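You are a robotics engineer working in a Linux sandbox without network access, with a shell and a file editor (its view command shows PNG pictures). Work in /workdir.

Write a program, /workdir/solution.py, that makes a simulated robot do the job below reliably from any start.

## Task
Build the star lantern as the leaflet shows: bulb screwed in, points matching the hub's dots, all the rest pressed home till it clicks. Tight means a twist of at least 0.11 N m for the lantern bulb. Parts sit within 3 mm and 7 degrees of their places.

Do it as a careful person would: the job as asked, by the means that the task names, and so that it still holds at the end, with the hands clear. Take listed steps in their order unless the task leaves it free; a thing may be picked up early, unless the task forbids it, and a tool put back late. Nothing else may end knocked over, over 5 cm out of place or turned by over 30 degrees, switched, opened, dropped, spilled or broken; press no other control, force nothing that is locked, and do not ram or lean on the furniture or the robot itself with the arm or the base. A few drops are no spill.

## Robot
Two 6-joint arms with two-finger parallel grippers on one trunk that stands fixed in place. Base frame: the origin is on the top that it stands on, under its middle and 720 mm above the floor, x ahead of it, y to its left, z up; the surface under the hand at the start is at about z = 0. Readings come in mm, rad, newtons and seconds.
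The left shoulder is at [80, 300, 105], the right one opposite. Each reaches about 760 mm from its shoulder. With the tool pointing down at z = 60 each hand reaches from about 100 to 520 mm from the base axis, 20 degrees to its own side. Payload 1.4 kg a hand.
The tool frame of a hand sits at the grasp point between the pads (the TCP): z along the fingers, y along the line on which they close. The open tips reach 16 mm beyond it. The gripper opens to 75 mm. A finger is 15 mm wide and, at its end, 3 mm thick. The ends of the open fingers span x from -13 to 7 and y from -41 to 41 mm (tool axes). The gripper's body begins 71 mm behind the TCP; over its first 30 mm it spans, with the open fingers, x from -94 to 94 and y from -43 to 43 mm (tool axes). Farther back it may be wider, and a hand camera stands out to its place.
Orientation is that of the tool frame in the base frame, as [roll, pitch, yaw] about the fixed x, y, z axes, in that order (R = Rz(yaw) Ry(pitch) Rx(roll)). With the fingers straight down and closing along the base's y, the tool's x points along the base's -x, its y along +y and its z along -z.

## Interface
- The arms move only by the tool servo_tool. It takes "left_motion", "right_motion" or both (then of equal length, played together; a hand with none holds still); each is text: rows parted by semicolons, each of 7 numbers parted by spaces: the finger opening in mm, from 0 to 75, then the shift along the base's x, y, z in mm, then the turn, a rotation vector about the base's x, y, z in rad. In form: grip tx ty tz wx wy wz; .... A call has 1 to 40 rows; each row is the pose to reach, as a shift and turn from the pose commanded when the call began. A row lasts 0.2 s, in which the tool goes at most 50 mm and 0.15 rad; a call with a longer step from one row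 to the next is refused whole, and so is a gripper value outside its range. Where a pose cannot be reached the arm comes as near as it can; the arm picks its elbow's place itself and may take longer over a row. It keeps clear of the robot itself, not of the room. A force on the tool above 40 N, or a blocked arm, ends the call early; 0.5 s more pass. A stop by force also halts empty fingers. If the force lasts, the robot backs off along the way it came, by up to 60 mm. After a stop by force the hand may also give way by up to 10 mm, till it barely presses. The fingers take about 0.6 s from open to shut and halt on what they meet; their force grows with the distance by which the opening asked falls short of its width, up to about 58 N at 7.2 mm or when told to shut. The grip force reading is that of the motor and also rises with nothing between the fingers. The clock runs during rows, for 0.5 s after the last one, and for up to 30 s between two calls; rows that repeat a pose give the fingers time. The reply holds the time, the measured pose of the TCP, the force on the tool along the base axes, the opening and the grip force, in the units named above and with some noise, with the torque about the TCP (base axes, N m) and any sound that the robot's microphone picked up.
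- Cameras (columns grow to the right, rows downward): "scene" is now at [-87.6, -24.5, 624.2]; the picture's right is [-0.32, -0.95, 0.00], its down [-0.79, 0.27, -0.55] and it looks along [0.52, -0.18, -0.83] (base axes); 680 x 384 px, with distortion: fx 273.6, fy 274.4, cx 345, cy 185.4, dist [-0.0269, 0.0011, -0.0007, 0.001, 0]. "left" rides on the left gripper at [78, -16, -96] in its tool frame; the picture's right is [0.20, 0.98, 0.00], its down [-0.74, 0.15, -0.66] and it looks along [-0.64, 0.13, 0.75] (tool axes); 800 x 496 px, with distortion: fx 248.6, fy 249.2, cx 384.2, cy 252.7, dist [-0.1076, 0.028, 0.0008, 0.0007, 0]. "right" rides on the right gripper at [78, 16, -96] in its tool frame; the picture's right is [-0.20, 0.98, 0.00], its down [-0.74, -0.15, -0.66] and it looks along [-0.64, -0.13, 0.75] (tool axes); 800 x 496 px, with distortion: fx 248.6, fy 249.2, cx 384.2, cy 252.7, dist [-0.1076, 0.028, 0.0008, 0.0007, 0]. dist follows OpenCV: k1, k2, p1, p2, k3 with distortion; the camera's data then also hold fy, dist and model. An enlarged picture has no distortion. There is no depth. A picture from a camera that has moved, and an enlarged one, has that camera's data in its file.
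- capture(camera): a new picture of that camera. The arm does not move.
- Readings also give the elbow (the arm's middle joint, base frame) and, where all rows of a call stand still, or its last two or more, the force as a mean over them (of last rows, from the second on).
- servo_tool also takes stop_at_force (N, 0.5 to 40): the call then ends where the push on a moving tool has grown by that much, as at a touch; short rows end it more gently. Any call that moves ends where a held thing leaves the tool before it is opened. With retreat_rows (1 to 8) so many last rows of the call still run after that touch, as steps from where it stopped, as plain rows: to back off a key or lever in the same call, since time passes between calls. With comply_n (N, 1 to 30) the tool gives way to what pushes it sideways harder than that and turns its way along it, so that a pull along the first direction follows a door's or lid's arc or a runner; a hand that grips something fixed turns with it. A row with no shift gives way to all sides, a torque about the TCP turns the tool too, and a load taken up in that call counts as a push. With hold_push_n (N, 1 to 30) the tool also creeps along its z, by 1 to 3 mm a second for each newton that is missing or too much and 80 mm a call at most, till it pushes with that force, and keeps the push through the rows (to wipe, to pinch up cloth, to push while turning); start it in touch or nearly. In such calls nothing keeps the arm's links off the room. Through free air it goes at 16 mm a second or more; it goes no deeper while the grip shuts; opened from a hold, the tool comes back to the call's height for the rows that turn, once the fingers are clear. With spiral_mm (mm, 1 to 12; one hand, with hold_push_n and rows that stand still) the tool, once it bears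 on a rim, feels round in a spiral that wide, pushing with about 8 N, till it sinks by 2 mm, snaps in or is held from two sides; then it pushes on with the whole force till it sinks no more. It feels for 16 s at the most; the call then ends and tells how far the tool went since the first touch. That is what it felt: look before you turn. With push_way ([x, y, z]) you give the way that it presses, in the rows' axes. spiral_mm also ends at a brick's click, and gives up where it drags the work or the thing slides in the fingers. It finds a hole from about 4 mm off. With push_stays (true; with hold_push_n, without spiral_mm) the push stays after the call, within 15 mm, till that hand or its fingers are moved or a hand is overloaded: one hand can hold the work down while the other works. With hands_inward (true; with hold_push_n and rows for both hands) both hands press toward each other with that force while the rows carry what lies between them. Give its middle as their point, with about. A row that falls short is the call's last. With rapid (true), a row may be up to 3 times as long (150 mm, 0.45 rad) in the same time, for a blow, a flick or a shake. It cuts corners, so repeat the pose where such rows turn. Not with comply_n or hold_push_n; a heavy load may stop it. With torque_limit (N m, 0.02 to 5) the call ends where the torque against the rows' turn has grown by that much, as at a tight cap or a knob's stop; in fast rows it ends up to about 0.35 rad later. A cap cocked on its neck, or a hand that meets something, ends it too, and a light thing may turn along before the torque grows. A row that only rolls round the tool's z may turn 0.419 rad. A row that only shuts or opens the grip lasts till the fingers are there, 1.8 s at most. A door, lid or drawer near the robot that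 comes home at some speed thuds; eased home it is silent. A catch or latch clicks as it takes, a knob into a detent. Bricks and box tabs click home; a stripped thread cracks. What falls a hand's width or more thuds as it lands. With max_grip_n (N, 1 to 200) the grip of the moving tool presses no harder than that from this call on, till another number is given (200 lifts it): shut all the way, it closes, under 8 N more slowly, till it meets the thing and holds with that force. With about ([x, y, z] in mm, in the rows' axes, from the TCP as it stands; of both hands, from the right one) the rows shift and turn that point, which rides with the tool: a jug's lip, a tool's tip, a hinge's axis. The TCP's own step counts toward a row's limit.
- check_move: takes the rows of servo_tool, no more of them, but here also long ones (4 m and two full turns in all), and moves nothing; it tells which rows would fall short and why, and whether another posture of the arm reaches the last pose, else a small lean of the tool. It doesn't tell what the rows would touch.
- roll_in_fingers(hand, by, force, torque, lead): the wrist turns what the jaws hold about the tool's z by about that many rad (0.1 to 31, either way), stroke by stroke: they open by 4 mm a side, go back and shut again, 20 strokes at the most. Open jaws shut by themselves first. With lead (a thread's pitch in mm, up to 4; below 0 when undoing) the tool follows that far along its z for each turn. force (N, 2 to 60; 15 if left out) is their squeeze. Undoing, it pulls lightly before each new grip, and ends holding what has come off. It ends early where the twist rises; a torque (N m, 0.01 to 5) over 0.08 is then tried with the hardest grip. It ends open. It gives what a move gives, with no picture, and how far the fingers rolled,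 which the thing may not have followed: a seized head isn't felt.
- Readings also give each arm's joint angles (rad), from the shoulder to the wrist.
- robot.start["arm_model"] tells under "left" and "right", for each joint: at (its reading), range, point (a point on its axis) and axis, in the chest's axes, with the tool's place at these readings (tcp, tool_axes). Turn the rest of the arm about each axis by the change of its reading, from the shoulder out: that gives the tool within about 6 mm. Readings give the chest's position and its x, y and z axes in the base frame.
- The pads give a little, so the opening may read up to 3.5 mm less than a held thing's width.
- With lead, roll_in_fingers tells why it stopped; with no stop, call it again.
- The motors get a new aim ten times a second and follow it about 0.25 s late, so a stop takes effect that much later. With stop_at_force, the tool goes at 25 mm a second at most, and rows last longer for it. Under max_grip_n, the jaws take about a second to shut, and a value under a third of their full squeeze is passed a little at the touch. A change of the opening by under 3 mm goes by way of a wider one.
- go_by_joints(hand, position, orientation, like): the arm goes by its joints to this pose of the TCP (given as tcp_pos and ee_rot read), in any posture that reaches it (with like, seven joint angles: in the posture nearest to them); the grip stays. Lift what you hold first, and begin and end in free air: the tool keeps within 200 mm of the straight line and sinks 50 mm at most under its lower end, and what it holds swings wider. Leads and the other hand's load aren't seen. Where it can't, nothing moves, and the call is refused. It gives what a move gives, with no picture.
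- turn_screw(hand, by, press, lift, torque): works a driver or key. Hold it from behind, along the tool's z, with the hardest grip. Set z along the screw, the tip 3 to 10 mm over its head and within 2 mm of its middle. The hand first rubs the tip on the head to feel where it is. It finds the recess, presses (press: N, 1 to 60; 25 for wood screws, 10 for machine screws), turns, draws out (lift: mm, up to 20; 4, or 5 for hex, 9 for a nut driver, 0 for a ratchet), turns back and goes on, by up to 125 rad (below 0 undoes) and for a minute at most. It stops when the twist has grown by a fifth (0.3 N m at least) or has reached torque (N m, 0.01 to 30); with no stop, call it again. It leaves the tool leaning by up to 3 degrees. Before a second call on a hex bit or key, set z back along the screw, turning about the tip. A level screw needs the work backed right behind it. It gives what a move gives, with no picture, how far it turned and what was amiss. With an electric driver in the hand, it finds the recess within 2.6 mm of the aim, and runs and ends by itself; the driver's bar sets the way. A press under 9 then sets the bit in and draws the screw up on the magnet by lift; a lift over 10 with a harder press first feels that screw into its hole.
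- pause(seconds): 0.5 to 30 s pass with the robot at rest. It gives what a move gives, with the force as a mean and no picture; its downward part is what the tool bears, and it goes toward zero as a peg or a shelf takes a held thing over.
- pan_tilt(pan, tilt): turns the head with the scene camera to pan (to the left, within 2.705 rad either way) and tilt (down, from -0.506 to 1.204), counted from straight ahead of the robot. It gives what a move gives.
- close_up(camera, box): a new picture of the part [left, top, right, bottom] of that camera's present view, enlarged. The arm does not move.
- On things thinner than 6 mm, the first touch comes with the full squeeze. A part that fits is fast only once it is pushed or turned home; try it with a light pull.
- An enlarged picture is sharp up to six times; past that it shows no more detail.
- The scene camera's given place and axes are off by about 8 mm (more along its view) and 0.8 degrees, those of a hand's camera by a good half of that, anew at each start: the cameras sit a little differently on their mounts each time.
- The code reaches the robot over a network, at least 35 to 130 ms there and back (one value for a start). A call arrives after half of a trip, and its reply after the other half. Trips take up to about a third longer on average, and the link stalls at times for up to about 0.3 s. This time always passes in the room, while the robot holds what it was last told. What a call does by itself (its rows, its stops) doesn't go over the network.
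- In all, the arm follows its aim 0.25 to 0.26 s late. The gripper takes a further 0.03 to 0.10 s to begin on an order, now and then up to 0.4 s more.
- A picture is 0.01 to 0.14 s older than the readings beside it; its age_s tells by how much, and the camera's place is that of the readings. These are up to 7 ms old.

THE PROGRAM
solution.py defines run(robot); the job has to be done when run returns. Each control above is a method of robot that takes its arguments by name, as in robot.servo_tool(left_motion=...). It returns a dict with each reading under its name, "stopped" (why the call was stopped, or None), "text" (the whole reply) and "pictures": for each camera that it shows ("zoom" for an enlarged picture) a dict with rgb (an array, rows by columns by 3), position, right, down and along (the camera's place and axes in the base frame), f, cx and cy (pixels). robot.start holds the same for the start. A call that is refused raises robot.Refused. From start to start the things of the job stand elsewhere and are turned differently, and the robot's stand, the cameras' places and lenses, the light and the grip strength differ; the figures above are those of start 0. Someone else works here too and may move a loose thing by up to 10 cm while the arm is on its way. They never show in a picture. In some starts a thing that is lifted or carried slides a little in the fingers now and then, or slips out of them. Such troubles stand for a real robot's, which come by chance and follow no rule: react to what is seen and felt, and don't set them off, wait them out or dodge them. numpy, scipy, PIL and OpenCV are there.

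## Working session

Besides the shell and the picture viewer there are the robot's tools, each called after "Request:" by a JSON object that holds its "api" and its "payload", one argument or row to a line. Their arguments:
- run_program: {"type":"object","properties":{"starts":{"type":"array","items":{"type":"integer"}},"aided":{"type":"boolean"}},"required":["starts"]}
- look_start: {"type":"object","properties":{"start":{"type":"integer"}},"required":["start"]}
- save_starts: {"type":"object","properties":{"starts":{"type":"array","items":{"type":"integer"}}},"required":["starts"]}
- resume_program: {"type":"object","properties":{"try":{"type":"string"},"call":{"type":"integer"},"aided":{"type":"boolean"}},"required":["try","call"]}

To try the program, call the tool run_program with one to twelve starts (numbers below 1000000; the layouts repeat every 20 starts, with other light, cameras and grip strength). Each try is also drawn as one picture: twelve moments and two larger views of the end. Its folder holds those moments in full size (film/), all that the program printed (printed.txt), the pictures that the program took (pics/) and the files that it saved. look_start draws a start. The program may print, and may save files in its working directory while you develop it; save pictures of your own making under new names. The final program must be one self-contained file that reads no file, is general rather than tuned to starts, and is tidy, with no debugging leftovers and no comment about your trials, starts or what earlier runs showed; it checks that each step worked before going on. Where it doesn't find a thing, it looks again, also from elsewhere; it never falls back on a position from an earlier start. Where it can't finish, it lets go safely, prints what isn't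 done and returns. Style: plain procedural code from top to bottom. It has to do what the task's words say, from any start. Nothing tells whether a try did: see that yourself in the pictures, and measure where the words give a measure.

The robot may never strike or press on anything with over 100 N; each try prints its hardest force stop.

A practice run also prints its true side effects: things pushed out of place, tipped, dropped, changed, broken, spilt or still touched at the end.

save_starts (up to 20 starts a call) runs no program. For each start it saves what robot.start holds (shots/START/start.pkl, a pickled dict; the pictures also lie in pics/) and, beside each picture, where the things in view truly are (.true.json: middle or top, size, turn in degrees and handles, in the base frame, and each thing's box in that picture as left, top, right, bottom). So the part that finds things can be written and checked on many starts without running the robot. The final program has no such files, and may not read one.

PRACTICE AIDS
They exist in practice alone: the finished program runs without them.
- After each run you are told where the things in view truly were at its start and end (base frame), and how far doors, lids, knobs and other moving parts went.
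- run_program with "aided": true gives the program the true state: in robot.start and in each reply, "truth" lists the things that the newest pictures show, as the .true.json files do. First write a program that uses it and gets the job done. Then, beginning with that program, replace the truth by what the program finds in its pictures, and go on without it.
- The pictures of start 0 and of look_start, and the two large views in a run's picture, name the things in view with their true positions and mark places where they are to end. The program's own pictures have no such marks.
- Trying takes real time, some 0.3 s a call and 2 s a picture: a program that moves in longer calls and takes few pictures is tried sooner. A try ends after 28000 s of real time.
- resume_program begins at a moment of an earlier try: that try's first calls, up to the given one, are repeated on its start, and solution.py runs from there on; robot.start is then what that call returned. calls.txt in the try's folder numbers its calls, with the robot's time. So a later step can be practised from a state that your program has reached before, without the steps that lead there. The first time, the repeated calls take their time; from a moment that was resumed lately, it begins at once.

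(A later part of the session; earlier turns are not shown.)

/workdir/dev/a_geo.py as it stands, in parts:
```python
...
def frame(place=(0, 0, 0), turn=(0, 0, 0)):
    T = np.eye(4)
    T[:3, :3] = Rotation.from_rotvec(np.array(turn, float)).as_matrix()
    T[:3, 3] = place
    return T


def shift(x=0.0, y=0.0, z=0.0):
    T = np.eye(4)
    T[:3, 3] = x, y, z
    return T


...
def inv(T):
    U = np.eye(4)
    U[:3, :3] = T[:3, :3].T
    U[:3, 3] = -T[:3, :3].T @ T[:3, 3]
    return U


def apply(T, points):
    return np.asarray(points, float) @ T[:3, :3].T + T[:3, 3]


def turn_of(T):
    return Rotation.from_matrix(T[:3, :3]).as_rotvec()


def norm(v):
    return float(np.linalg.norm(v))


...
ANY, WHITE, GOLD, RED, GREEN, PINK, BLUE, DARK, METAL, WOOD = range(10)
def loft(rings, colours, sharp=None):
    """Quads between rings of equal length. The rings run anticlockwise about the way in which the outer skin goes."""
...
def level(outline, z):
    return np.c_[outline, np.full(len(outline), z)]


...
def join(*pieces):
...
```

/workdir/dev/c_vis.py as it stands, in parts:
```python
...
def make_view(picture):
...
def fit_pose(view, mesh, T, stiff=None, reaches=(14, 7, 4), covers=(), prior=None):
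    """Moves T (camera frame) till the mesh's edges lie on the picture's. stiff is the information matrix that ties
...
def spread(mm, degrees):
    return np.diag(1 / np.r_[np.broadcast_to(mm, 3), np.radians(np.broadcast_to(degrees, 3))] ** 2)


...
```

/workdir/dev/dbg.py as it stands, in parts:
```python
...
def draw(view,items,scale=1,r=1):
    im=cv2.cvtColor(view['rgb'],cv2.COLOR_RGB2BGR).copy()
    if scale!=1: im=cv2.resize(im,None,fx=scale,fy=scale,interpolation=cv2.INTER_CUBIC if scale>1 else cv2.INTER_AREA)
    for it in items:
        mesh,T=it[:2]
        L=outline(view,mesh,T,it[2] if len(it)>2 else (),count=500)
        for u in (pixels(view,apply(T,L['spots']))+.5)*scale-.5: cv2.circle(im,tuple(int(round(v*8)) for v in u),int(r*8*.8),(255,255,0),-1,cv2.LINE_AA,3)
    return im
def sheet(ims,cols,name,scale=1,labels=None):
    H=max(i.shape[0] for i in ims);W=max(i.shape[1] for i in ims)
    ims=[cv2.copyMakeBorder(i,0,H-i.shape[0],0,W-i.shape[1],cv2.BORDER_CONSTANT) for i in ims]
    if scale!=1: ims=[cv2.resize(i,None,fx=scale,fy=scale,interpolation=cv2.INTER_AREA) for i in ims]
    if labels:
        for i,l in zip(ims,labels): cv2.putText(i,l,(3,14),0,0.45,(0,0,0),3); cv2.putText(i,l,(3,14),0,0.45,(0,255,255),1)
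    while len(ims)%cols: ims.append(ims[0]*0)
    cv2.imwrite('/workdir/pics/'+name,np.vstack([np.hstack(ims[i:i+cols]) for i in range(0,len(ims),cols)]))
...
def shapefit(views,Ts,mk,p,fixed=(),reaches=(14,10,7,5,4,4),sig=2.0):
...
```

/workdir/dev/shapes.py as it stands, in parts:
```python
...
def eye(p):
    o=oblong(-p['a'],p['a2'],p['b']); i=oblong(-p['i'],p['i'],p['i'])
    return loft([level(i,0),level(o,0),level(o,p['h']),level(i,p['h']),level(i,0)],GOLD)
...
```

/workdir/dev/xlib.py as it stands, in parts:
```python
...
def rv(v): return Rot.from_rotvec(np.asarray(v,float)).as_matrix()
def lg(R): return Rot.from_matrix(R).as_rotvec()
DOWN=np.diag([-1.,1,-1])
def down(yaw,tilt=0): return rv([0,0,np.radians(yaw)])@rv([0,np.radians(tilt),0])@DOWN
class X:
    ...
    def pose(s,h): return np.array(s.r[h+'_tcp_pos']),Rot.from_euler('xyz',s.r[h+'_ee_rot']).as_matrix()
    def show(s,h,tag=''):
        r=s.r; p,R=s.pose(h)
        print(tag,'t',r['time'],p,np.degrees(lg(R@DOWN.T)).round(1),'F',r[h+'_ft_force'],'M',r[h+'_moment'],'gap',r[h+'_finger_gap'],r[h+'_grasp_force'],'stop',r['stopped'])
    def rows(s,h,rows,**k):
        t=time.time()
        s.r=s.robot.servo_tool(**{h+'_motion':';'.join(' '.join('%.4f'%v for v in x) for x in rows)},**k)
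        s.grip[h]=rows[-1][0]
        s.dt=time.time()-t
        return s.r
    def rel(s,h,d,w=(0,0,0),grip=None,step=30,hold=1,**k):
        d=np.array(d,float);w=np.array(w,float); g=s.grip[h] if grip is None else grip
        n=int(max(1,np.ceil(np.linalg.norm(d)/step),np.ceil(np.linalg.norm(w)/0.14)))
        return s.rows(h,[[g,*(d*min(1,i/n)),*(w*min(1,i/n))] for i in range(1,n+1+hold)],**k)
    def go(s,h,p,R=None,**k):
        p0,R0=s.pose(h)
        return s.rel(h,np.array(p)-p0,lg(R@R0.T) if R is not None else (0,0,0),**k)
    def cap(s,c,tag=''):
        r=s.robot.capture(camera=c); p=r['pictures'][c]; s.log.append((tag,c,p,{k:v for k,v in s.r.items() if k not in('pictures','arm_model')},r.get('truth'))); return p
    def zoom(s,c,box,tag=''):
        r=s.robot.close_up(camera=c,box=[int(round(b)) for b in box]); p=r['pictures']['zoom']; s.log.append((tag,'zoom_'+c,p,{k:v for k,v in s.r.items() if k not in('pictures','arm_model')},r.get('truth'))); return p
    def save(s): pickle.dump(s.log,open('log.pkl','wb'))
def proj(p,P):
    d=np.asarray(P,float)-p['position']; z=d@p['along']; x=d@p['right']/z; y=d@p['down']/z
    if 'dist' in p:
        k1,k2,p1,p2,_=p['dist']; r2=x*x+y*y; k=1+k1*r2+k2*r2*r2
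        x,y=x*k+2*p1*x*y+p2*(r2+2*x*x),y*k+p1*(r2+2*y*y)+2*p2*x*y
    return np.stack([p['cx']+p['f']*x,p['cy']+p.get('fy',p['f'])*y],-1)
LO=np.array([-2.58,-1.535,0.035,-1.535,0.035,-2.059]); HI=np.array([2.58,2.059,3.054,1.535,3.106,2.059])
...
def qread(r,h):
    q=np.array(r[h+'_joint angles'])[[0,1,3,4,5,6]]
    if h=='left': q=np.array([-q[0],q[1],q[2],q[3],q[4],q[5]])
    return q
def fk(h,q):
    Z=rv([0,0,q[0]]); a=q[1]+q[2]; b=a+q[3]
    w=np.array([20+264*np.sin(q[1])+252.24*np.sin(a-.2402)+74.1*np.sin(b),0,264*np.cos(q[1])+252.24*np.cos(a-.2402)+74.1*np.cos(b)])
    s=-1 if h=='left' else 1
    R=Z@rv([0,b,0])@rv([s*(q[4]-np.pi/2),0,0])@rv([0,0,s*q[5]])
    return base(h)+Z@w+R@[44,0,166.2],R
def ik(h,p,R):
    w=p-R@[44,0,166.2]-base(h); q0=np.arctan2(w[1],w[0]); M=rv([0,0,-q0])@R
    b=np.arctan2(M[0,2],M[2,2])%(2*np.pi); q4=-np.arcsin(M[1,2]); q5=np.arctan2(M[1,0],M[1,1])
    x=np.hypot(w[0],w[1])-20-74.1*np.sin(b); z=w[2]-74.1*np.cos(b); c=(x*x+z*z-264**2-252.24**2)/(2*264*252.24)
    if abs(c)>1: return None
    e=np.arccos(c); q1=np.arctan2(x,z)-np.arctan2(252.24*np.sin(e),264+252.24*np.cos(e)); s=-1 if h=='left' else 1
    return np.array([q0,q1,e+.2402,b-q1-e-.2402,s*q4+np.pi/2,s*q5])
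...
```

View /workdir/pics/b.png

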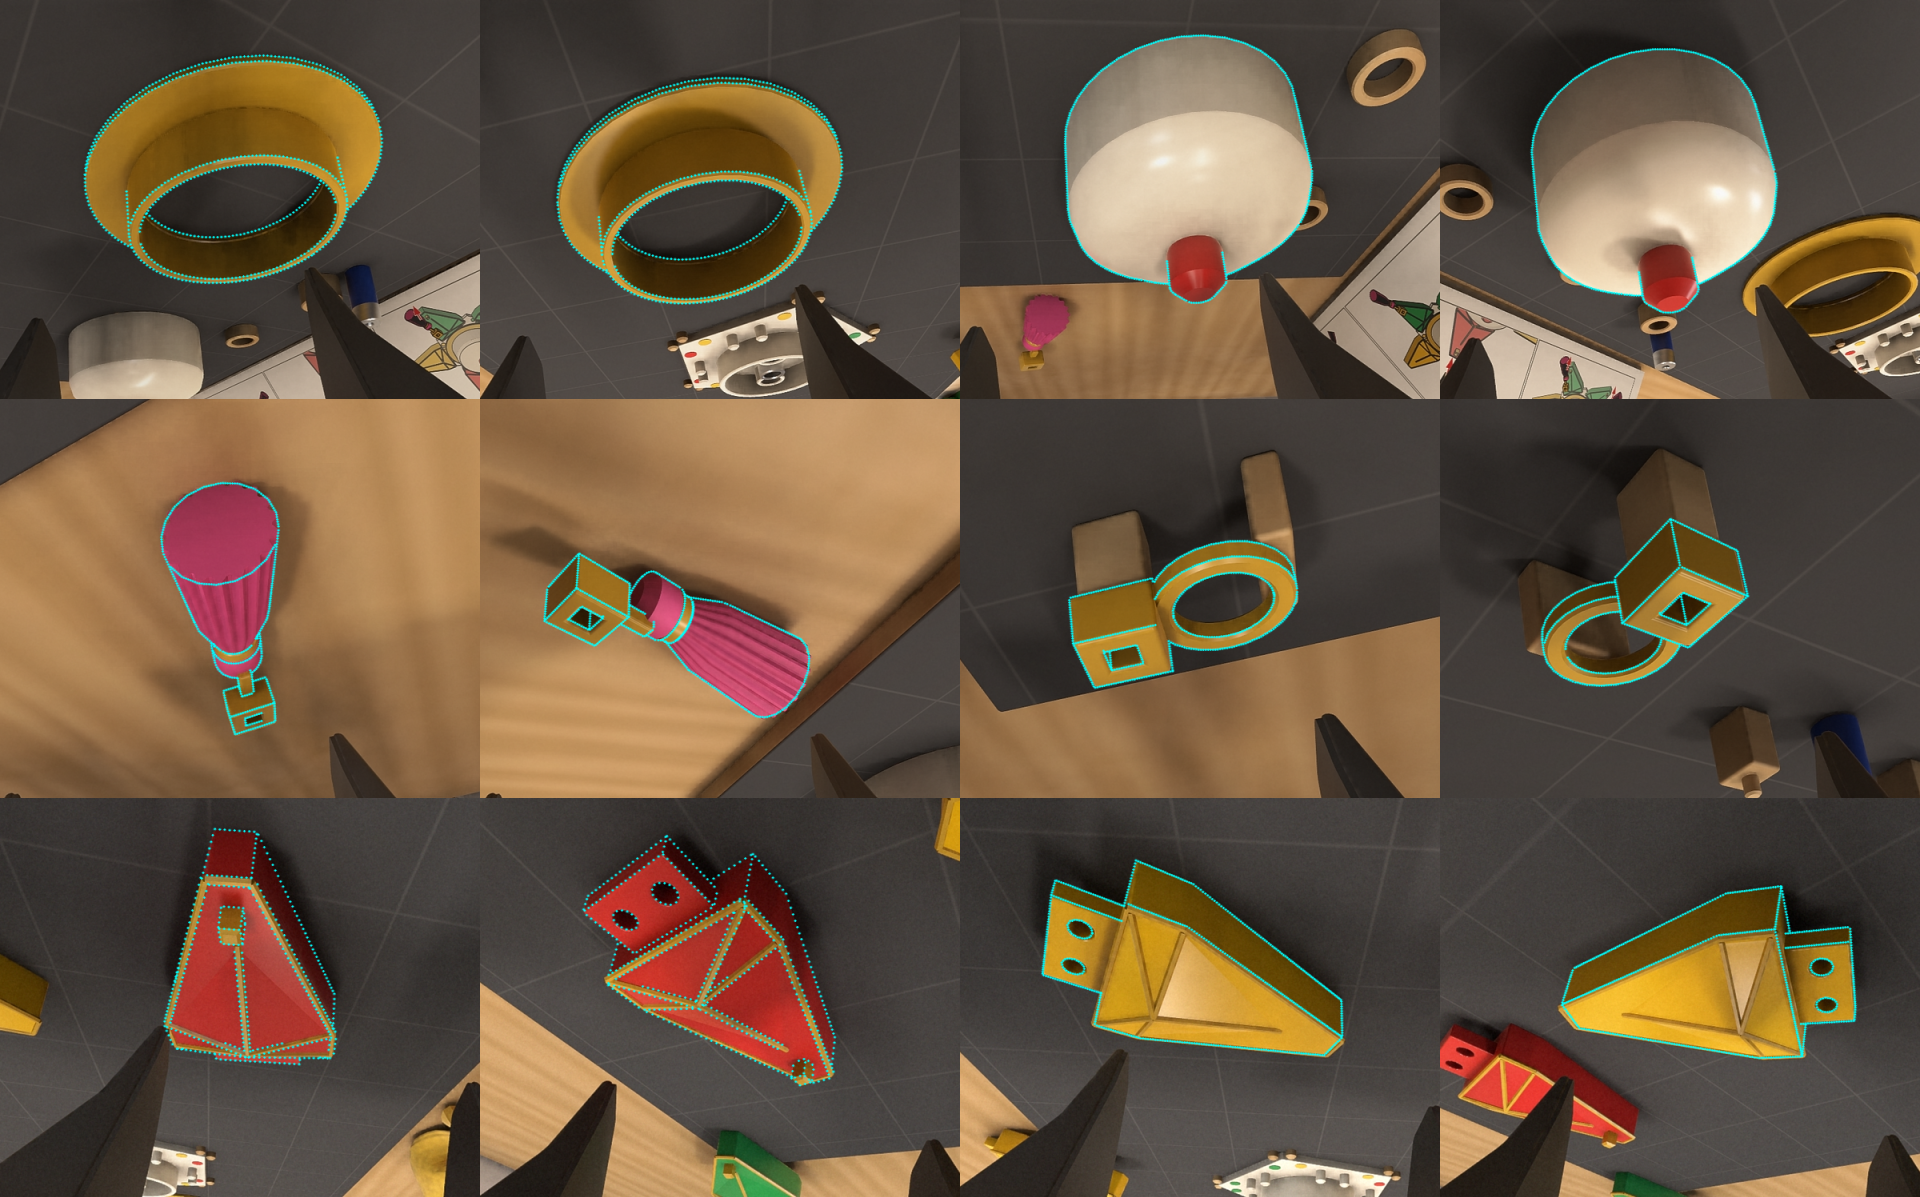

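```bash
cd /workdir; cat > dev/e3.py <<'E'
def run(robot):
    x=X(robot); h='right'
    x.r=robot.pan_tilt(pan=0,tilt=1.1)
    c=x.cap('scene')
    x.go(h,[330,-280,200],down(0,-25))
    for name in ('y','x','-x'):
        best=None
        for P in ([150,0,220],[170,-30,220],[190,0,200],[170,30,250],[200,-50,180]):
            P=np.array(P,float); ray=P-c['position']; ray/=np.linalg.norm(ray)
            for a in np.arange(0,360,10):
              for sg in ((1,-1) if name=='y' else (1,) if name=='x' else (-1,)):
                u=np.cross(ray,[0,1,0]);u/=np.linalg.norm(u); z=rv(ray*np.radians(a))@u
                R=np.c_[np.cross(sg*ray,z),sg*ray,z] if name=='y' else np.c_[sg*ray,np.cross(z,sg*ray),z]
                q=ik(h,P,R)
                if q is None or z[1]<0.3: continue
                m=min((q-LO).min(),(HI-q).min())
                if best is None or m>best[0]: best=m,P,R
        m,P,R=best; print(name,m,P)
        if m<0: continue
        try: x.r=robot.go_by_joints(hand=h,position=list(P),orientation=list(Rot.from_matrix(R).as_euler('xyz')))
        except robot.Refused as e: print(e); continue
        x.show(h)
        for g in (75,0) if name!='y' else (0,75):
            x.rel(h,[0,0,0],grip=g,hold=3)
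            p,R=x.pose(h); u,v=proj(c,p-R[:,2]*70-R[:,0]*20)
            x.zoom('scene',[u-110,v-65,u+110,v+65],name)
            u,v=proj(c,p-R[:,2]*10); x.zoom('scene',[u-50,v-28,u+50,v+28],name)
    x.save()
E
cat dev/xlib.py dev/e3.py > solution.py; python3 - <<'E'
import sys; sys.path.insert(0,'/workdir/dev')
from xlib import *
np.set_printoptions(linewidth=200,suppress=True)
rec=pickle.load(open('/workdir/runs/005_start0/fric.pkl','rb'))
P=np.array([r['right_tcp_pos'] for d,r in rec]); C=np.cumsum([d for d,r in rec],0); Q=np.array([qread(r,'right') for d,r in rec]); F=np.array([r['right_ft_force'] for d,r in rec])
import matplotlib
E
python3 - <<'E'
import sys; sys.path.insert(0,'/workdir/dev')
from xlib import *
np.set_printoptions(linewidth=200,suppress=True)
rec=pickle.load(open('/workdir/runs/005_start0/fric.pkl','rb'))
P=np.array([r['right_tcp_pos'] for d,r in rec]); C=np.cumsum([d for d,r in rec],0); Q=np.array([qread(r,'right') for d,r in rec]); F=np.array([r['right_ft_force'] for d,r in rec])
QC=np.array([ik('right',np.array([330,-100,100])+c,DOWN) for c in C])
for i in range(0,len(P),2): print(C[i],(P[i]-[330,-100,100]).round(1),((QC[i]-Q[i])*1000).round(0),F[i])
E
```

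```text
[1.5 0.  0. ] [-0.8 -0.5 -2. ] [ -0.   7. -18.   9.   5.  -2.] [2.1 1.5 0.3]
[4.5 0.  0. ] [ 0.3 -2.1 -2. ] [  2.  18. -32.  13.   5.  -4.] [-1.4 -0.7 -1.6]
[7.5 0.  0. ] [5.4 0.5 2.6] [ -1.  28. -28.  19.   5.  -9.] [1.1 1.6 0.6]
[10.5  0.   0. ] [7.5 0.5 2.9] [ -3.  33. -34.  24.   5. -13.] [-5.6 -1.7 -1.7]
[13.5  0.   0. ] [12.3  1.4  3.1] [ -2.  31. -30.  26.   5. -14.] [-0.5  0.  -0.1]
[13.5  0.   0. ] [14.6  1.2  4.4] [  2.  26. -17.  22.   5. -11.] [1.4 0.9 0.8]
[10.5  0.   0. ] [12.6  0.9  2.9] [ 4. 16. -8. 17.  5. -7.] [2.2 1.6 2.1]
[7.5 0.  0. ] [10.   0.4  0.6] [ 6.  5. -3. 13.  5. -3.] [3.5 2.8 1.6]
[4.5 0.  0. ] [ 5.8 -0.9 -1.2] [ 8.  2. -6.  8.  5. -1.] [5.  2.4 1.4]
[1.5 0.  0. ] [ 2.2 -1.5 -1.4] [ 8.  1. -9.  9.  5. -0.] [5.4 2.6 1.9]
[-1.5  0.   0. ] [ 0.6 -2.5 -1.1] [12.  0. -5.  7.  5.  4.] [4.6 2.3 1.7]
[-4.5  0.   0. ] [-2.5 -2.3 -1.2] [12. -1. -5.  6.  5.  3.] [5.2 2.9 1.3]
[-4.5  0.   0. ] [-3.5 -1.5 -0.4] [  9.   6. -10.  10.   7.  -0.] [ 3.4  1.5 -0.7]
[-1.5  0.   0. ] [-2.5 -1.5 -0.2] [  5.  14. -20.  14.   7.  -5.] [-2.8 -0.8 -1.9]
[0.  1.5 0. ] [-2.1 -0.8  0.1] [  6.  23. -31.  17.   7.  -3.] [-2.6 -2.5 -1.4]
[0.  4.5 0. ] [-0.8  1.   1.9] [ 10.  29. -31.  21.   7.   1.] [-3.2 -3.2 -1.6]
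[0.  7.5 0. ] [-1.3  4.   2.5] [ 10.  36. -37.  23.   7.   1.] [-3.2 -3.  -2. ]
[ 0.  10.5  0. ] [-0.7  8.4  2.4] [  8.  33. -32.  26.   7.  -1.] [-3.6 -2.9 -0.9]
[ 0.  13.5  0. ] [ 0.4 11.7  3.3] [  9.  33. -30.  26.   7.   0.] [-4.1 -2.9 -1.2]
[ 0.  13.5  0. ] [ 1.3 12.5  3.1] [  7.  27. -23.  24.   7.  -2.] [-1.5 -0.6 -0.6]
[ 0.  10.5  0. ] [ 2.4 11.   3.3] [  6.  20. -13.  21.   7.  -6.] [-3.2 -0.8 -0.6]
[0.  7.5 0. ] [ 2.5 10.8  3.3] [  1.  13.  -4.  18.   7. -13.] [0.5 0.9 0.2]
[0.  4.5 0. ] [2.1 8.4 1.9] [ -1.   8.  -1.  16.   7. -13.] [2.2 2.3 0.8]
[0.  1.5 0. ] [ 0.5  4.8 -1.1] [ -1.   2.  -6.  13.   7. -14.] [3.6 3.  1.2]
[ 0.  -1.5  0. ] [ 1.1  1.5 -1.1] [ -1.  -1.  -2.  10.   7. -12.] [3.6 3.5 0.7]
[ 0.  -4.5  0. ] [ 0.5 -2.9 -2.1] [  2.  -2.  -6.  10.   7. -10.] [3.2 2.7 1.2]
[ 0.  -4.5  0. ] [-0.5 -5.  -1.8] [  4.   6. -14.  10.   7.  -7.] [1.2 0.6 0.7]
[ 0.  -1.5  0. ] [-1.6 -3.6 -1.6] [  7.  11. -23.  12.   7.  -1.] [-0.6  0.3 -0.1]
[0.  0.  1.5] [-0.8 -2.5 -0.3] [  8.  15. -28.  20.   7.   2.] [-0.6 -0.4 -1.5]
[0.  0.  4.5] [ 0. -2.  2.] [  8.  15. -30.  24.   7.   2.] [ 0.5 -1.6 -1.7]
[0.  0.  7.5] [ 1.  -1.4  5.8] [  8.  15. -25.  25.   7.   0.] [-2.4 -3.1 -3. ]
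[ 0.   0.  10.5] [ 0.7 -1.3  8.1] [  8.  15. -28.  29.   7.   0.] [-1.8 -1.4 -1.4]
[ 0.   0.  13.5] [ 0.5 -1.4 11.2] [  8.  15. -28.  27.   7.   0.] [-5.5 -4.2 -4.5]
[ 0.   0.  13.5] [ 1.4 -1.4 11.9] [  8.  15. -24.  25.   7.   0.] [ 0.3 -0.7  0.4]
[ 0.   0.  10.5] [ 1.1 -1.  12.2] [  8.  15. -12.  15.   7.  -2.] [3.  0.8 1.4]
[0.  0.  7.5] [ 0.9 -0.9 10.3] [ 7. 15. -7.  8.  7. -2.] [3.1 1.6 1.5]
[0.  0.  4.5] [ 0.7 -0.7  7.1] [ 7. 15. -9.  8.  7. -2.] [2.9 0.5 1.3]
[0.  0.  1.5] [ 1.3 -0.6  4.8] [ 7. 15. -5.  8.  7. -2.] [2.2 1.1 2.1]
[ 0.   0.  -1.5] [ 0.3 -0.9  1.3] [ 7. 16. -8.  8.  7. -2.] [ 0.1 -0.6  1.4]
[ 0.   0.  -4.5] [ 0.8 -0.3 -1.2] [ 7. 16. -8.  8.  7. -2.] [2.7 0.7 1.2]
[ 0.   0.  -4.5] [ 1.  -0.1 -1.3] [  7.  16. -10.  10.   7.  -2.] [4.6 2.5 1.9]
[ 0.   0.  -1.5] [ 0.7 -0.3 -1.3] [  7.  16. -21.  22.   9.  -2.] [ 0.2 -0.7 -0.5]Traceback (most recent call last):
  File "<stdin>", line 6, in <module>
ModuleNotFoundError: No module named 'matplotlib'
```

Request:
{"api": "run_program", "payload": {
  "starts": [4]
}}

```text
start 4: the program ran to its end; ended at 18 s after 24 calls; force stops 0; side effects: none; picture: runs/006_start4/film.png
truly, at the start (base frame, mm): red star point middle [398.0, 180.0, 22.0], turned 9.0 degrees; yellow star point middle [170.0, -21.0, 21.0], turned -83.0 degrees; yellow star point middle [288.0, 167.0, 22.0], turned -115.0 degrees; green star point middle [484.0, 326.0, 22.0], turned 163.0 degrees; green star point middle [130.0, 181.0, 14.0], turned 65.0 degrees; lantern bulb middle [180.0, -111.0, 26.0], turned -115.0 degrees; short battery middle [256.0, -290.0, 24.0], turned -150.0 degrees; short battery middle [454.0, -218.0, 24.0], turned 175.0 degrees; locking ring middle [359.0, -191.0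, 19.0], turned 23.0 degrees; lantern dome middle [389.0, -332.0, 39.0], turned -28.0 degrees; tassel middle [327.0, -492.0, 9.0], turned -14.0 degrees; tassel middle [145.0, -279.0, 9.0], turned 175.0 degrees; hanging loop middle [226.0, -380.0, 30.0], turned -90.0 degrees; star lantern leaflet middle [603.0, -360.0, 133.0], turned -90.0 degrees; lantern hub middle [327.0, -50.0, 19.0], turned -90.0 degrees; black project board middle [335.0, -50.0, 15.0], turned -90.0 degrees
truly, at the end (base frame, mm): red star point middle [398.0, 180.0, 22.0], turned 9.0 degrees; yellow star point middle [170.0, -21.0, 21.0], turned -83.0 degrees; yellow star point middle [288.0, 167.0, 22.0], turned -115.0 degrees; green star point middle [484.0, 326.0, 22.0], turned 163.0 degrees; green star point middle [130.0, 181.0, 14.0], turned 65.0 degrees; lantern bulb middle [180.0, -111.0, 26.0], turned -115.0 degrees; short battery middle [256.0, -290.0, 24.0], turned -150.0 degrees; locking ring middle [359.0, -191.0, 19.0], turned 23.0 degrees; lantern dome middle [389.0, -332.0, 39.0], turned -28.0 degrees; tassel middle [327.0, -492.0, 9.0], turned -14.0 degrees; tassel middle [145.0, -279.0, 9.0], turned 175.0 degrees; hanging loop middle [226.0, -380.0, 30.0], turned -90.0 degrees; lantern hub middle [327.0, -50.0, 19.0], turned -90.0 degrees; black project board middle [335.0, -50.0, 15.0], turned -90.0 degrees; small yellow t-shirt middle [606.0, 29.0, 32.0], its own corners (two of the hem, then the upper outer ends) [[527.0, 25.0, 1.0], [599.0, 33.0, 1.0], [655.0, -69.0, 1.0], [551.0, 106.0, 1.0]], the middle of its top edge [690.0, 6.0, 5.0], 21% lying open
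y 0.570371851730407 [170.  30. 250.]
 t 4.2 [173.8  32.2 251.1] [ 86.9 -20.3  36.6] F [0.0, 0.2, 1.6] M [-0.06, 0.0, -0.07] gap 74.9 0.1 stop None
x 0.5752292265547196 [150.   0. 220.]
 t 9.5 [151.6   1.4 223.3] [ 61.9 -77.2 109.4] F [2.6, 2.2, 2.2] M [-0.05, 0.14, -0.05] gap 74.9 0.1 stop None
-x 0.3456469799964763 [170. -30. 220.]
 t 14.5 [167.  -31.4 218.4] [ 43.7  50.8 -27.1] F [-8.4, 0.5, -1.8] M [-0.04, -0.09, -0.01] gap 0.0 44.2 stop None
```

```bash
cd /workdir/dev; python3 - <<'E'
from xlib import *
from dbg import sheet
L=[l for l in pickle.load(open('/workdir/runs/006_start4/log.pkl','rb')) if l[1].startswith('zoom')]
ims=[]
for k,(tag,c,p,d,_) in enumerate(L):
    if k not in(2,3,4,5,1,11): continue
    im=cv2.cvtColor(p['rgb'],cv2.COLOR_RGB2BGR); im=np.clip((im/255.)**.6*255,0,255).astype(np.uint8)
    R=Rot.from_euler('xyz',d['right_ee_rot']).as_matrix(); P=np.array(d['right_tcp_pos'])
    # rectify on the tool plane
    s=3.2 if k%2==0 else 7; W,H=640,480
    u,v=np.meshgrid(np.arange(W),np.arange(H)); a=(u-W/2)/s+(-25 if tag=='y' and k%2==0 else 0); z=(v-H*.8)/s*1.0 if k%2==0 else (v-H*.62)/s
    ax=R[:,0] if tag=='y' else R[:,1]
    uv=proj(p,P+a[...,None]*ax+z[...,None]*R[:,2]).astype(np.float32)
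    o=cv2.remap(im,uv[...,0],uv[...,1],cv2.INTER_CUBIC)
    for g in range(-150,150,10):
        for i in np.flatnonzero(np.abs(a[0]-g)<.5/s+1e-6)[:1]:
            for j in range(-150,50,10):
                for jj in np.flatnonzero(np.abs(z[:,0]-j)<.5/s+1e-6)[:1]: cv2.circle(o,(int(i),int(jj)),3 if g==0 and j==0 else 1,(0,255,255),-1)
    ims.append(o)
sheet(ims,3,'a.png')
E
```

```text
(no output)
```

View /workdir/pics/a.png

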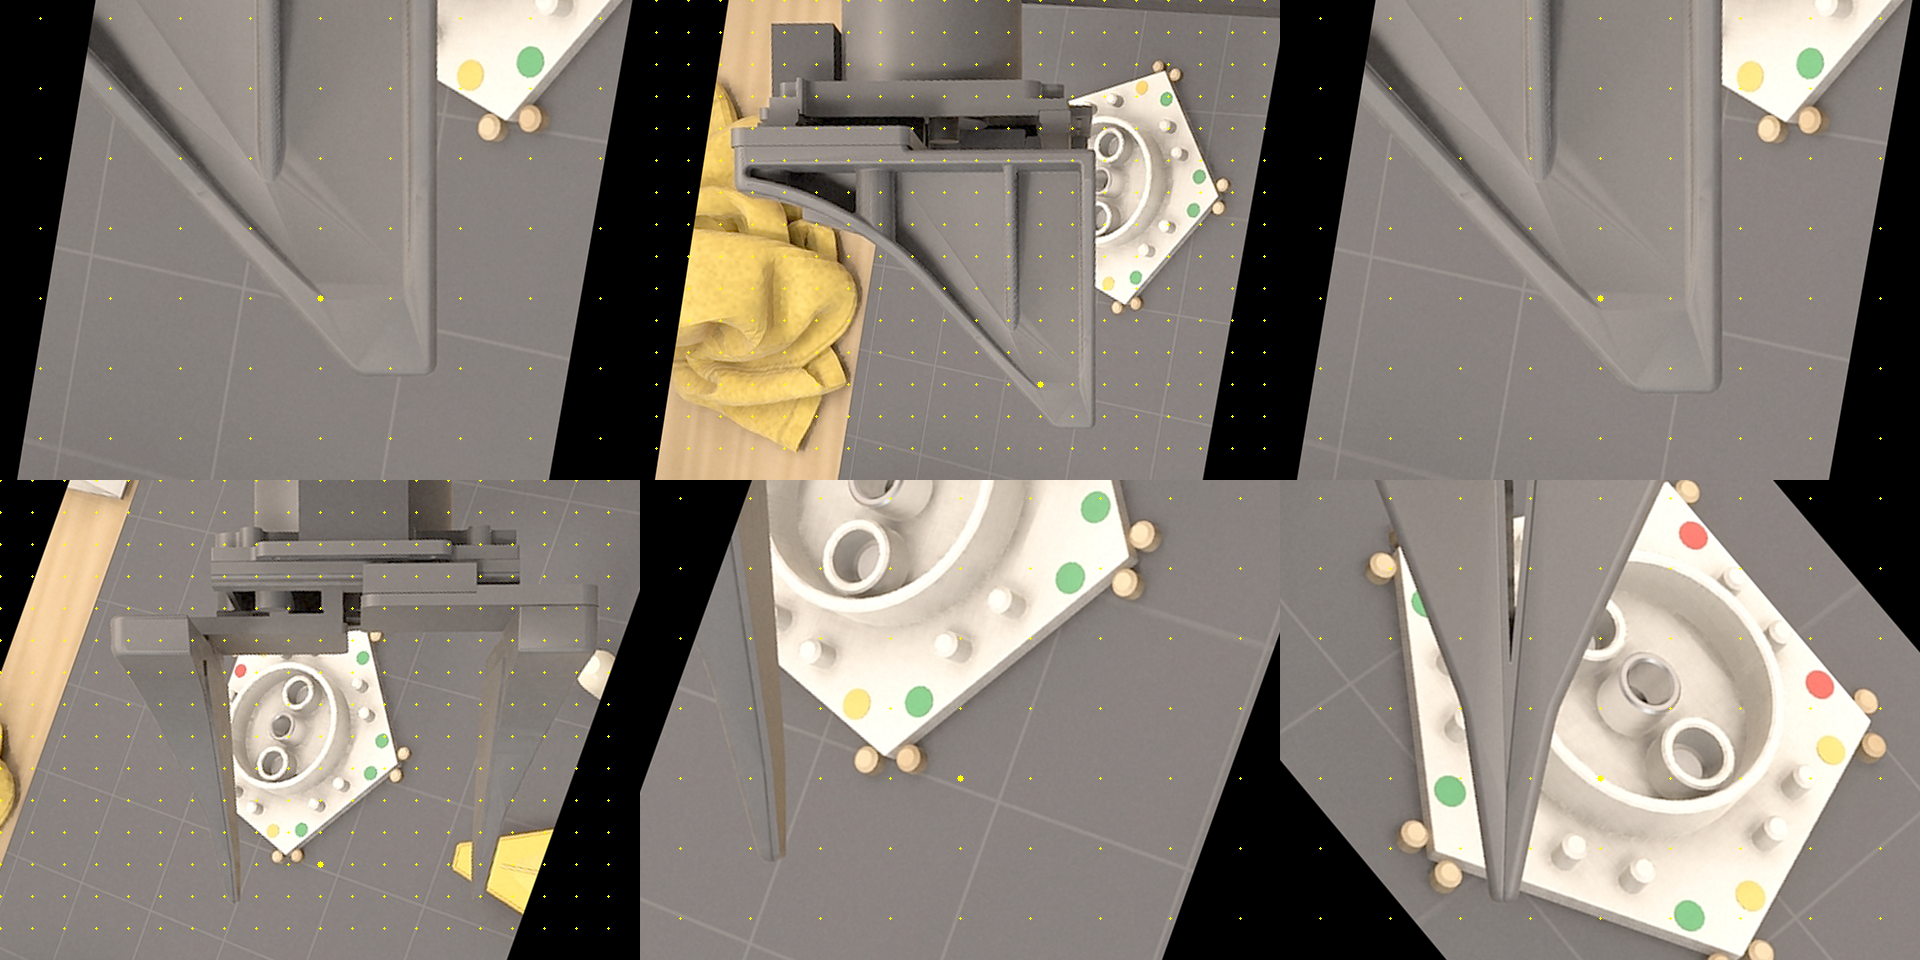

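```bash
cd /workdir/dev; cat >> shapes.py <<'E'
def finger_m(p,gap):
    P=[]
    for s in(1,-1):
        rings=[]
        for z,x0,x1,t,i in((-40,p['b3'],p['f3'],p['t3'],p['i3']),(p['z2'],p['b2'],p['f2'],p['t2'],0),(15,p['b1'],7,p['t1'],0),(16,p['b1']+p['c'],7-p['c'],p['t1']-.3,0)):
            y0=gap/2+p['g']+i; y1=gap/2+p['g']+t
            o=np.array([[x0,y0],[x1,y0],[x1,y1],[x0,y0+p['tb']]]); o=o*[1,s]
            rings.append(level(o if s>0 else o[::-1],z))
        rings.append(np.tile(rings[-1].mean(0),(4,1)))
        P.append(loft(rings,DARK)); P[-1]['crease'][:]=False
    return join(*P)
finger_p=dict(b3=-50,f3=7,t3=17,i3=1.5,z2=-10,b2=-26,f2=7,t2=5,b1=-4.5,t1=2,c=.7,g=0,tb=1.5)
E
cat > fit_fing.py <<'E'
from dbg import *; from shapes import *; import pickle,time,sys
def tool(d,h): 
    T=np.eye(4); T[:3,:3]=Rotation.from_euler('xyz',d[h+'_ee_rot']).as_matrix(); T[:3,3]=d[h+'_tcp_pos']; return T
def undist(p,f=750,c=(400,150),size=(800,500)):
    K=np.array([[p['f'],0,p['cx']],[0,p['fy'],p['cy']],[0,0,1]]); K2=np.array([[f,0,c[0]],[0,f,c[1]],[0,0,1.]])
    m=cv2.initUndistortRectifyMap(K,np.array(p['dist']),None,K2,size,cv2.CV_32FC1)
    return dict(p,rgb=cv2.remap(p['rgb'],*m,cv2.INTER_CUBIC),f=f,cx=c[0],cy=c[1])
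V=[];Ts=[]
m=finger_m(finger_p,75)
for s in range(20):
    d=pickle.load(open(f'/workdir/shots/{s}/start.pkl','rb'))
    for h in('left','right'):
        v=make_view(undist(d['pictures'][h],600,(400,180))); T0=inv(v['pose'])@tool(d,h); best=None
        for o in [(0,0,0),(4,0,3),(-4,0,-3),(0,4,0),(0,-4,0)]:
            T,q,_=fit_pose(v,m,T0@shift(*o),spread(4,.5),(24,14,7,4),prior=T0)
            if best is None or q>best[0]: best=q,T
        if best[0]>.5: V.append(v);Ts.append(best[1]); v['T0']=T0
print(len(V))
import dbg
sp=dbg.spread; dbg.spread=lambda a,b: sp(8,.4)
p,Ts=shapefit(V,Ts,lambda p:finger_m(p,75),finger_p,['g'],reaches=(10,7,5,4,4),sig=.7)
O=np.array([np.r_[(inv(v['T0'])@T)[:3,3],np.degrees(turn_of(inv(v['T0'])@T))] for v,T in zip(V,Ts)]); print(O.mean(0).round(2),O.std(0).round(2))
sheet([draw(v,[(finger_m(p,75),T)],1,1.2)[:420,100:700] for v,T in list(zip(V,Ts))[:6]],3,'a.png')
E
python3 fit_fing.py
cat > fit_arm.py <<'E'
from dbg import *; from xlib import fk,qread; import pickle
from scipy.optimize import least_squares
np.set_printoptions(linewidth=200,suppress=True)
L=[l for l in pickle.load(open('/workdir/runs/005_start0/log.pkl','rb')) if l[1].startswith('zoom')]
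p,Ts=pickle.load(open('hubfit.pkl','rb'))
def F(q):
    p,R=fk('right',q);T=np.eye(4);T[:3,:3]=R;T[:3,3]=p;return T
Q=[qread(l[3],'right') for l in L]; M=[inv(F(q))@make_view(dict(l[2],rgb=l[2]['rgb'][:8,:8]))['pose'] for q,l in zip(Q,L)]
def res(x,mode):
    r=[]
    for q,m,T in zip(Q,M,Ts):
        dq=x[:6].copy()
        if mode>0:
            e=np.eye(6)*1e-4; P=lambda q:apply(F(q),[-44,0,-110])[2]; tq=np.array([(P(q+k)-P(q))/1e-4 for k in e])/300
            dq+=x[12:18]*tq
        W=shift(-383,100,-9)@F(q+dq)@frame(x[6:9],x[9:12])@m@T
        r+=[*W[:3,3],*np.degrees(turn_of(W))*4]
    return np.r_[r,x[:6]/.1,x[6:9]/4,x[9:12]/.01,x[12:]/.05]
for mode in(0,1):
    s=least_squares(res,np.zeros(18),args=(mode,)); print(np.degrees(s.x[:6]).round(2),s.x[6:9].round(1),np.degrees(s.x[9:]).round(2)); print((s.fun[:72].reshape(-1,6)/[1,1,1,4,4,4]).round(1).T)
E
python3 fit_arm.py
```

```text
39
b3=-51.08(0.33) f3=8.44(0.19) t3=16.91(0.20) i3=1.63(0.07) z2=-12.06(0.20) b2=-26.48(0.15) f2=7.65(0.13) t2=6.35(0.08) b1=-6.22(0.12) t1=2.22(0.05) c=2.03(0.33) tb=1.50(0.70) Q [0.81 0.66 0.78 0.74 0.78 0.6  0.75 0.51 0.84 0.7  0.86 0.72 0.88 0.68
 0.59 0.81 0.82 0.79 0.84 0.59 0.71 0.81 0.77 0.65 0.81 0.7  0.76 0.55
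 0.68 0.67 0.59 0.6  0.78 0.74 0.83 0.91 0.6  0.89 0.85]
[-0.71 -0.85 -1.62  0.03 -0.4  -0.02] [3.82 2.49 5.06 0.34 0.25 0.41]
[-0.24  3.15 -4.43  4.82  1.75 -2.78] [-2.9 -0.8  9. ] [ 0.17  0.03 -0.02  0.    0.    0.    0.    0.    0.  ]
[[ 0.3 -3.1  0.5 -3.4  0.8 -3.6  3.6 -3.3  3.3 -1.3 -1.7 -2.9]
 [ 0.1  2.1 -3.  -1.5  3.7 -3.3  0.1 -1.2 -1.8  1.  -3.7  2. ]
 [ 0.4  0.  -0.9 -2.2  4.3 -3.3  5.1 -2.6  1.7 -1.  -2.5 -0.5]
 [ 0.2  0.   0.3  0.   0.1  0.1  0.1 -0.1  0.1  0.   0.1 -0.1]
 [-0.4  0.2 -0.2  0.  -0.2  0.1 -0.3 -0.1 -0.5 -0.1  0.   0. ]
 [ 0.1  0.2 -0.2  0.2 -0.1 -0.1 -0.4  0.2 -0.2  0.1 -0.2  0.1]]
[-0.22  6.75 -7.86  5.11  1.77 -2.76] [-3.  -0.9  9.8] [ 0.06  0.04 -0.01 -0.    2.84 -3.57  0.27  4.05  0.  ]
[[ 0.8 -0.8  1.5 -2.4  0.9 -2.5  1.4 -2.4  1.9 -0.8 -1.  -1.4]
 [ 0.1  1.6 -2.  -1.1  1.7 -2.6 -1.  -0.4 -0.8  1.5 -1.5  2.4]
 [-0.6  0.4 -1.  -1.   1.1 -0.7 -0.  -0.2  0.1 -0.1 -0.6  1.1]
 [ 0.1 -0.2  0.5  0.2 -0.4  0.4 -0.3  0.1  0.2 -0.   0.4 -0.1]
 [-0.3 -0.1 -0.2 -0.1  0.1 -0.2  0.6 -0.3  0.1 -0.1 -0.1 -0.2]
 [ 0.1  0.3 -0.3  0.2 -0.2 -0.1 -0.4  0.1 -0.2  0.1 -0.2  0.1]]
```

View /workdir/pics/a.png

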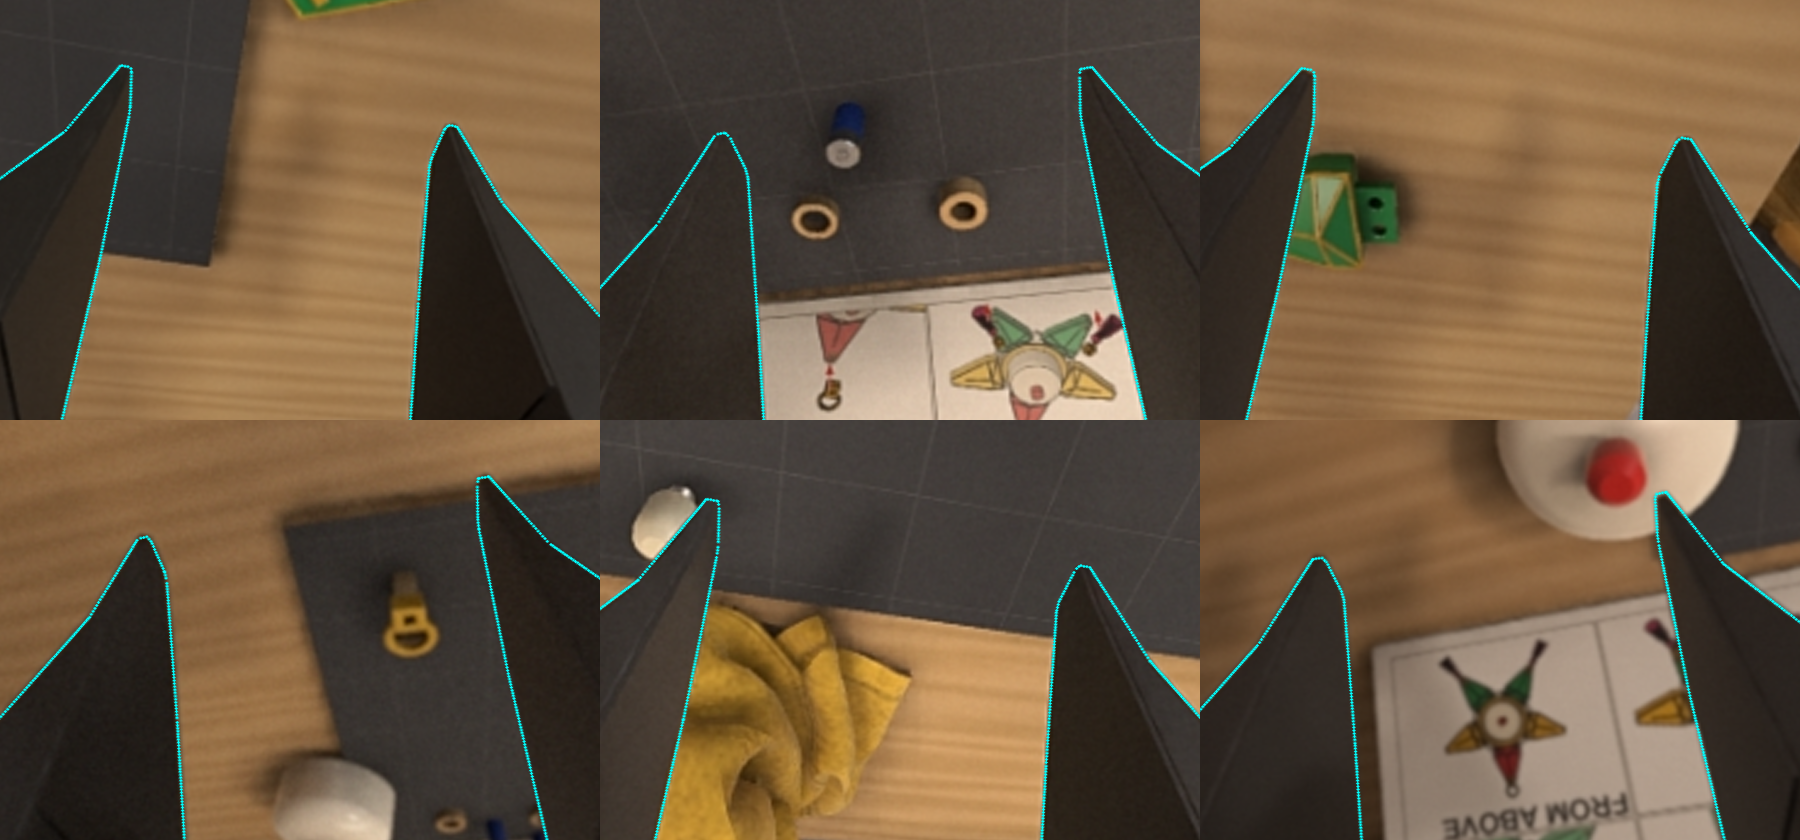

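```bash
cd /workdir; cat > dev/e4.py <<'E'
def run(robot):
    x=X(robot)
    hub=np.array([t for t in robot.start['truth'] if t['name']=='lantern hub'][0]['centre'])+[6,0,0]
    h='right' if hub[1]<0 else 'left'
    x.go(h,[hub[0]+15,hub[1],115],down(0)); x.go(h,[hub[0]+15,hub[1],75],down(0))
    p,R=x.pose(h); qc=qread(x.r,h); rng=np.random.default_rng(1); q0=qc.copy(); rec=[]
    def step(dq,pic,n=1,hold=0):
        nonlocal qc
        a,A=fk(h,qc); qc=qc+dq; b,B=fk(h,qc)
        d=b-a;w=lg(B@A.T)
        x.rows(h,[[75,*d*min(1,(i+1)/n),*w*min(1,(i+1)/n)] for i in range(n+hold)])
        r1=x.r
        if pic: x.zoom(h,[250,110,520,290],len(rec))
        else: x.r=robot.pause(seconds=0.5)
        rec.append((qc.copy(),{k:v for k,v in r1.items() if k not in('pictures','arm_model','truth','text')},{k:v for k,v in x.r.items() if k not in('pictures','arm_model','truth','text')},h))
    D=np.array([6,17,15,10,9,9])*1e-3
    for k in range(30):
        s=rng.choice([-1,1],6); step(q0+s*(D+rng.uniform(.002,.014,6))-qc,True,n=1+k%3)
    for s in (np.array([1,1,-1,1,1,1]),-np.array([1,1,-1,1,1,1])):
        step(q0-s*(D+.012)-qc,True); step(s*D*1.4,False)
        for k in range(18): step(s*.0015,k%2)
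    pickle.dump(rec,open('fric.pkl','wb')); x.save()
E
cat dev/xlib.py dev/e4.py > solution.py
```

```text
(no output)
```

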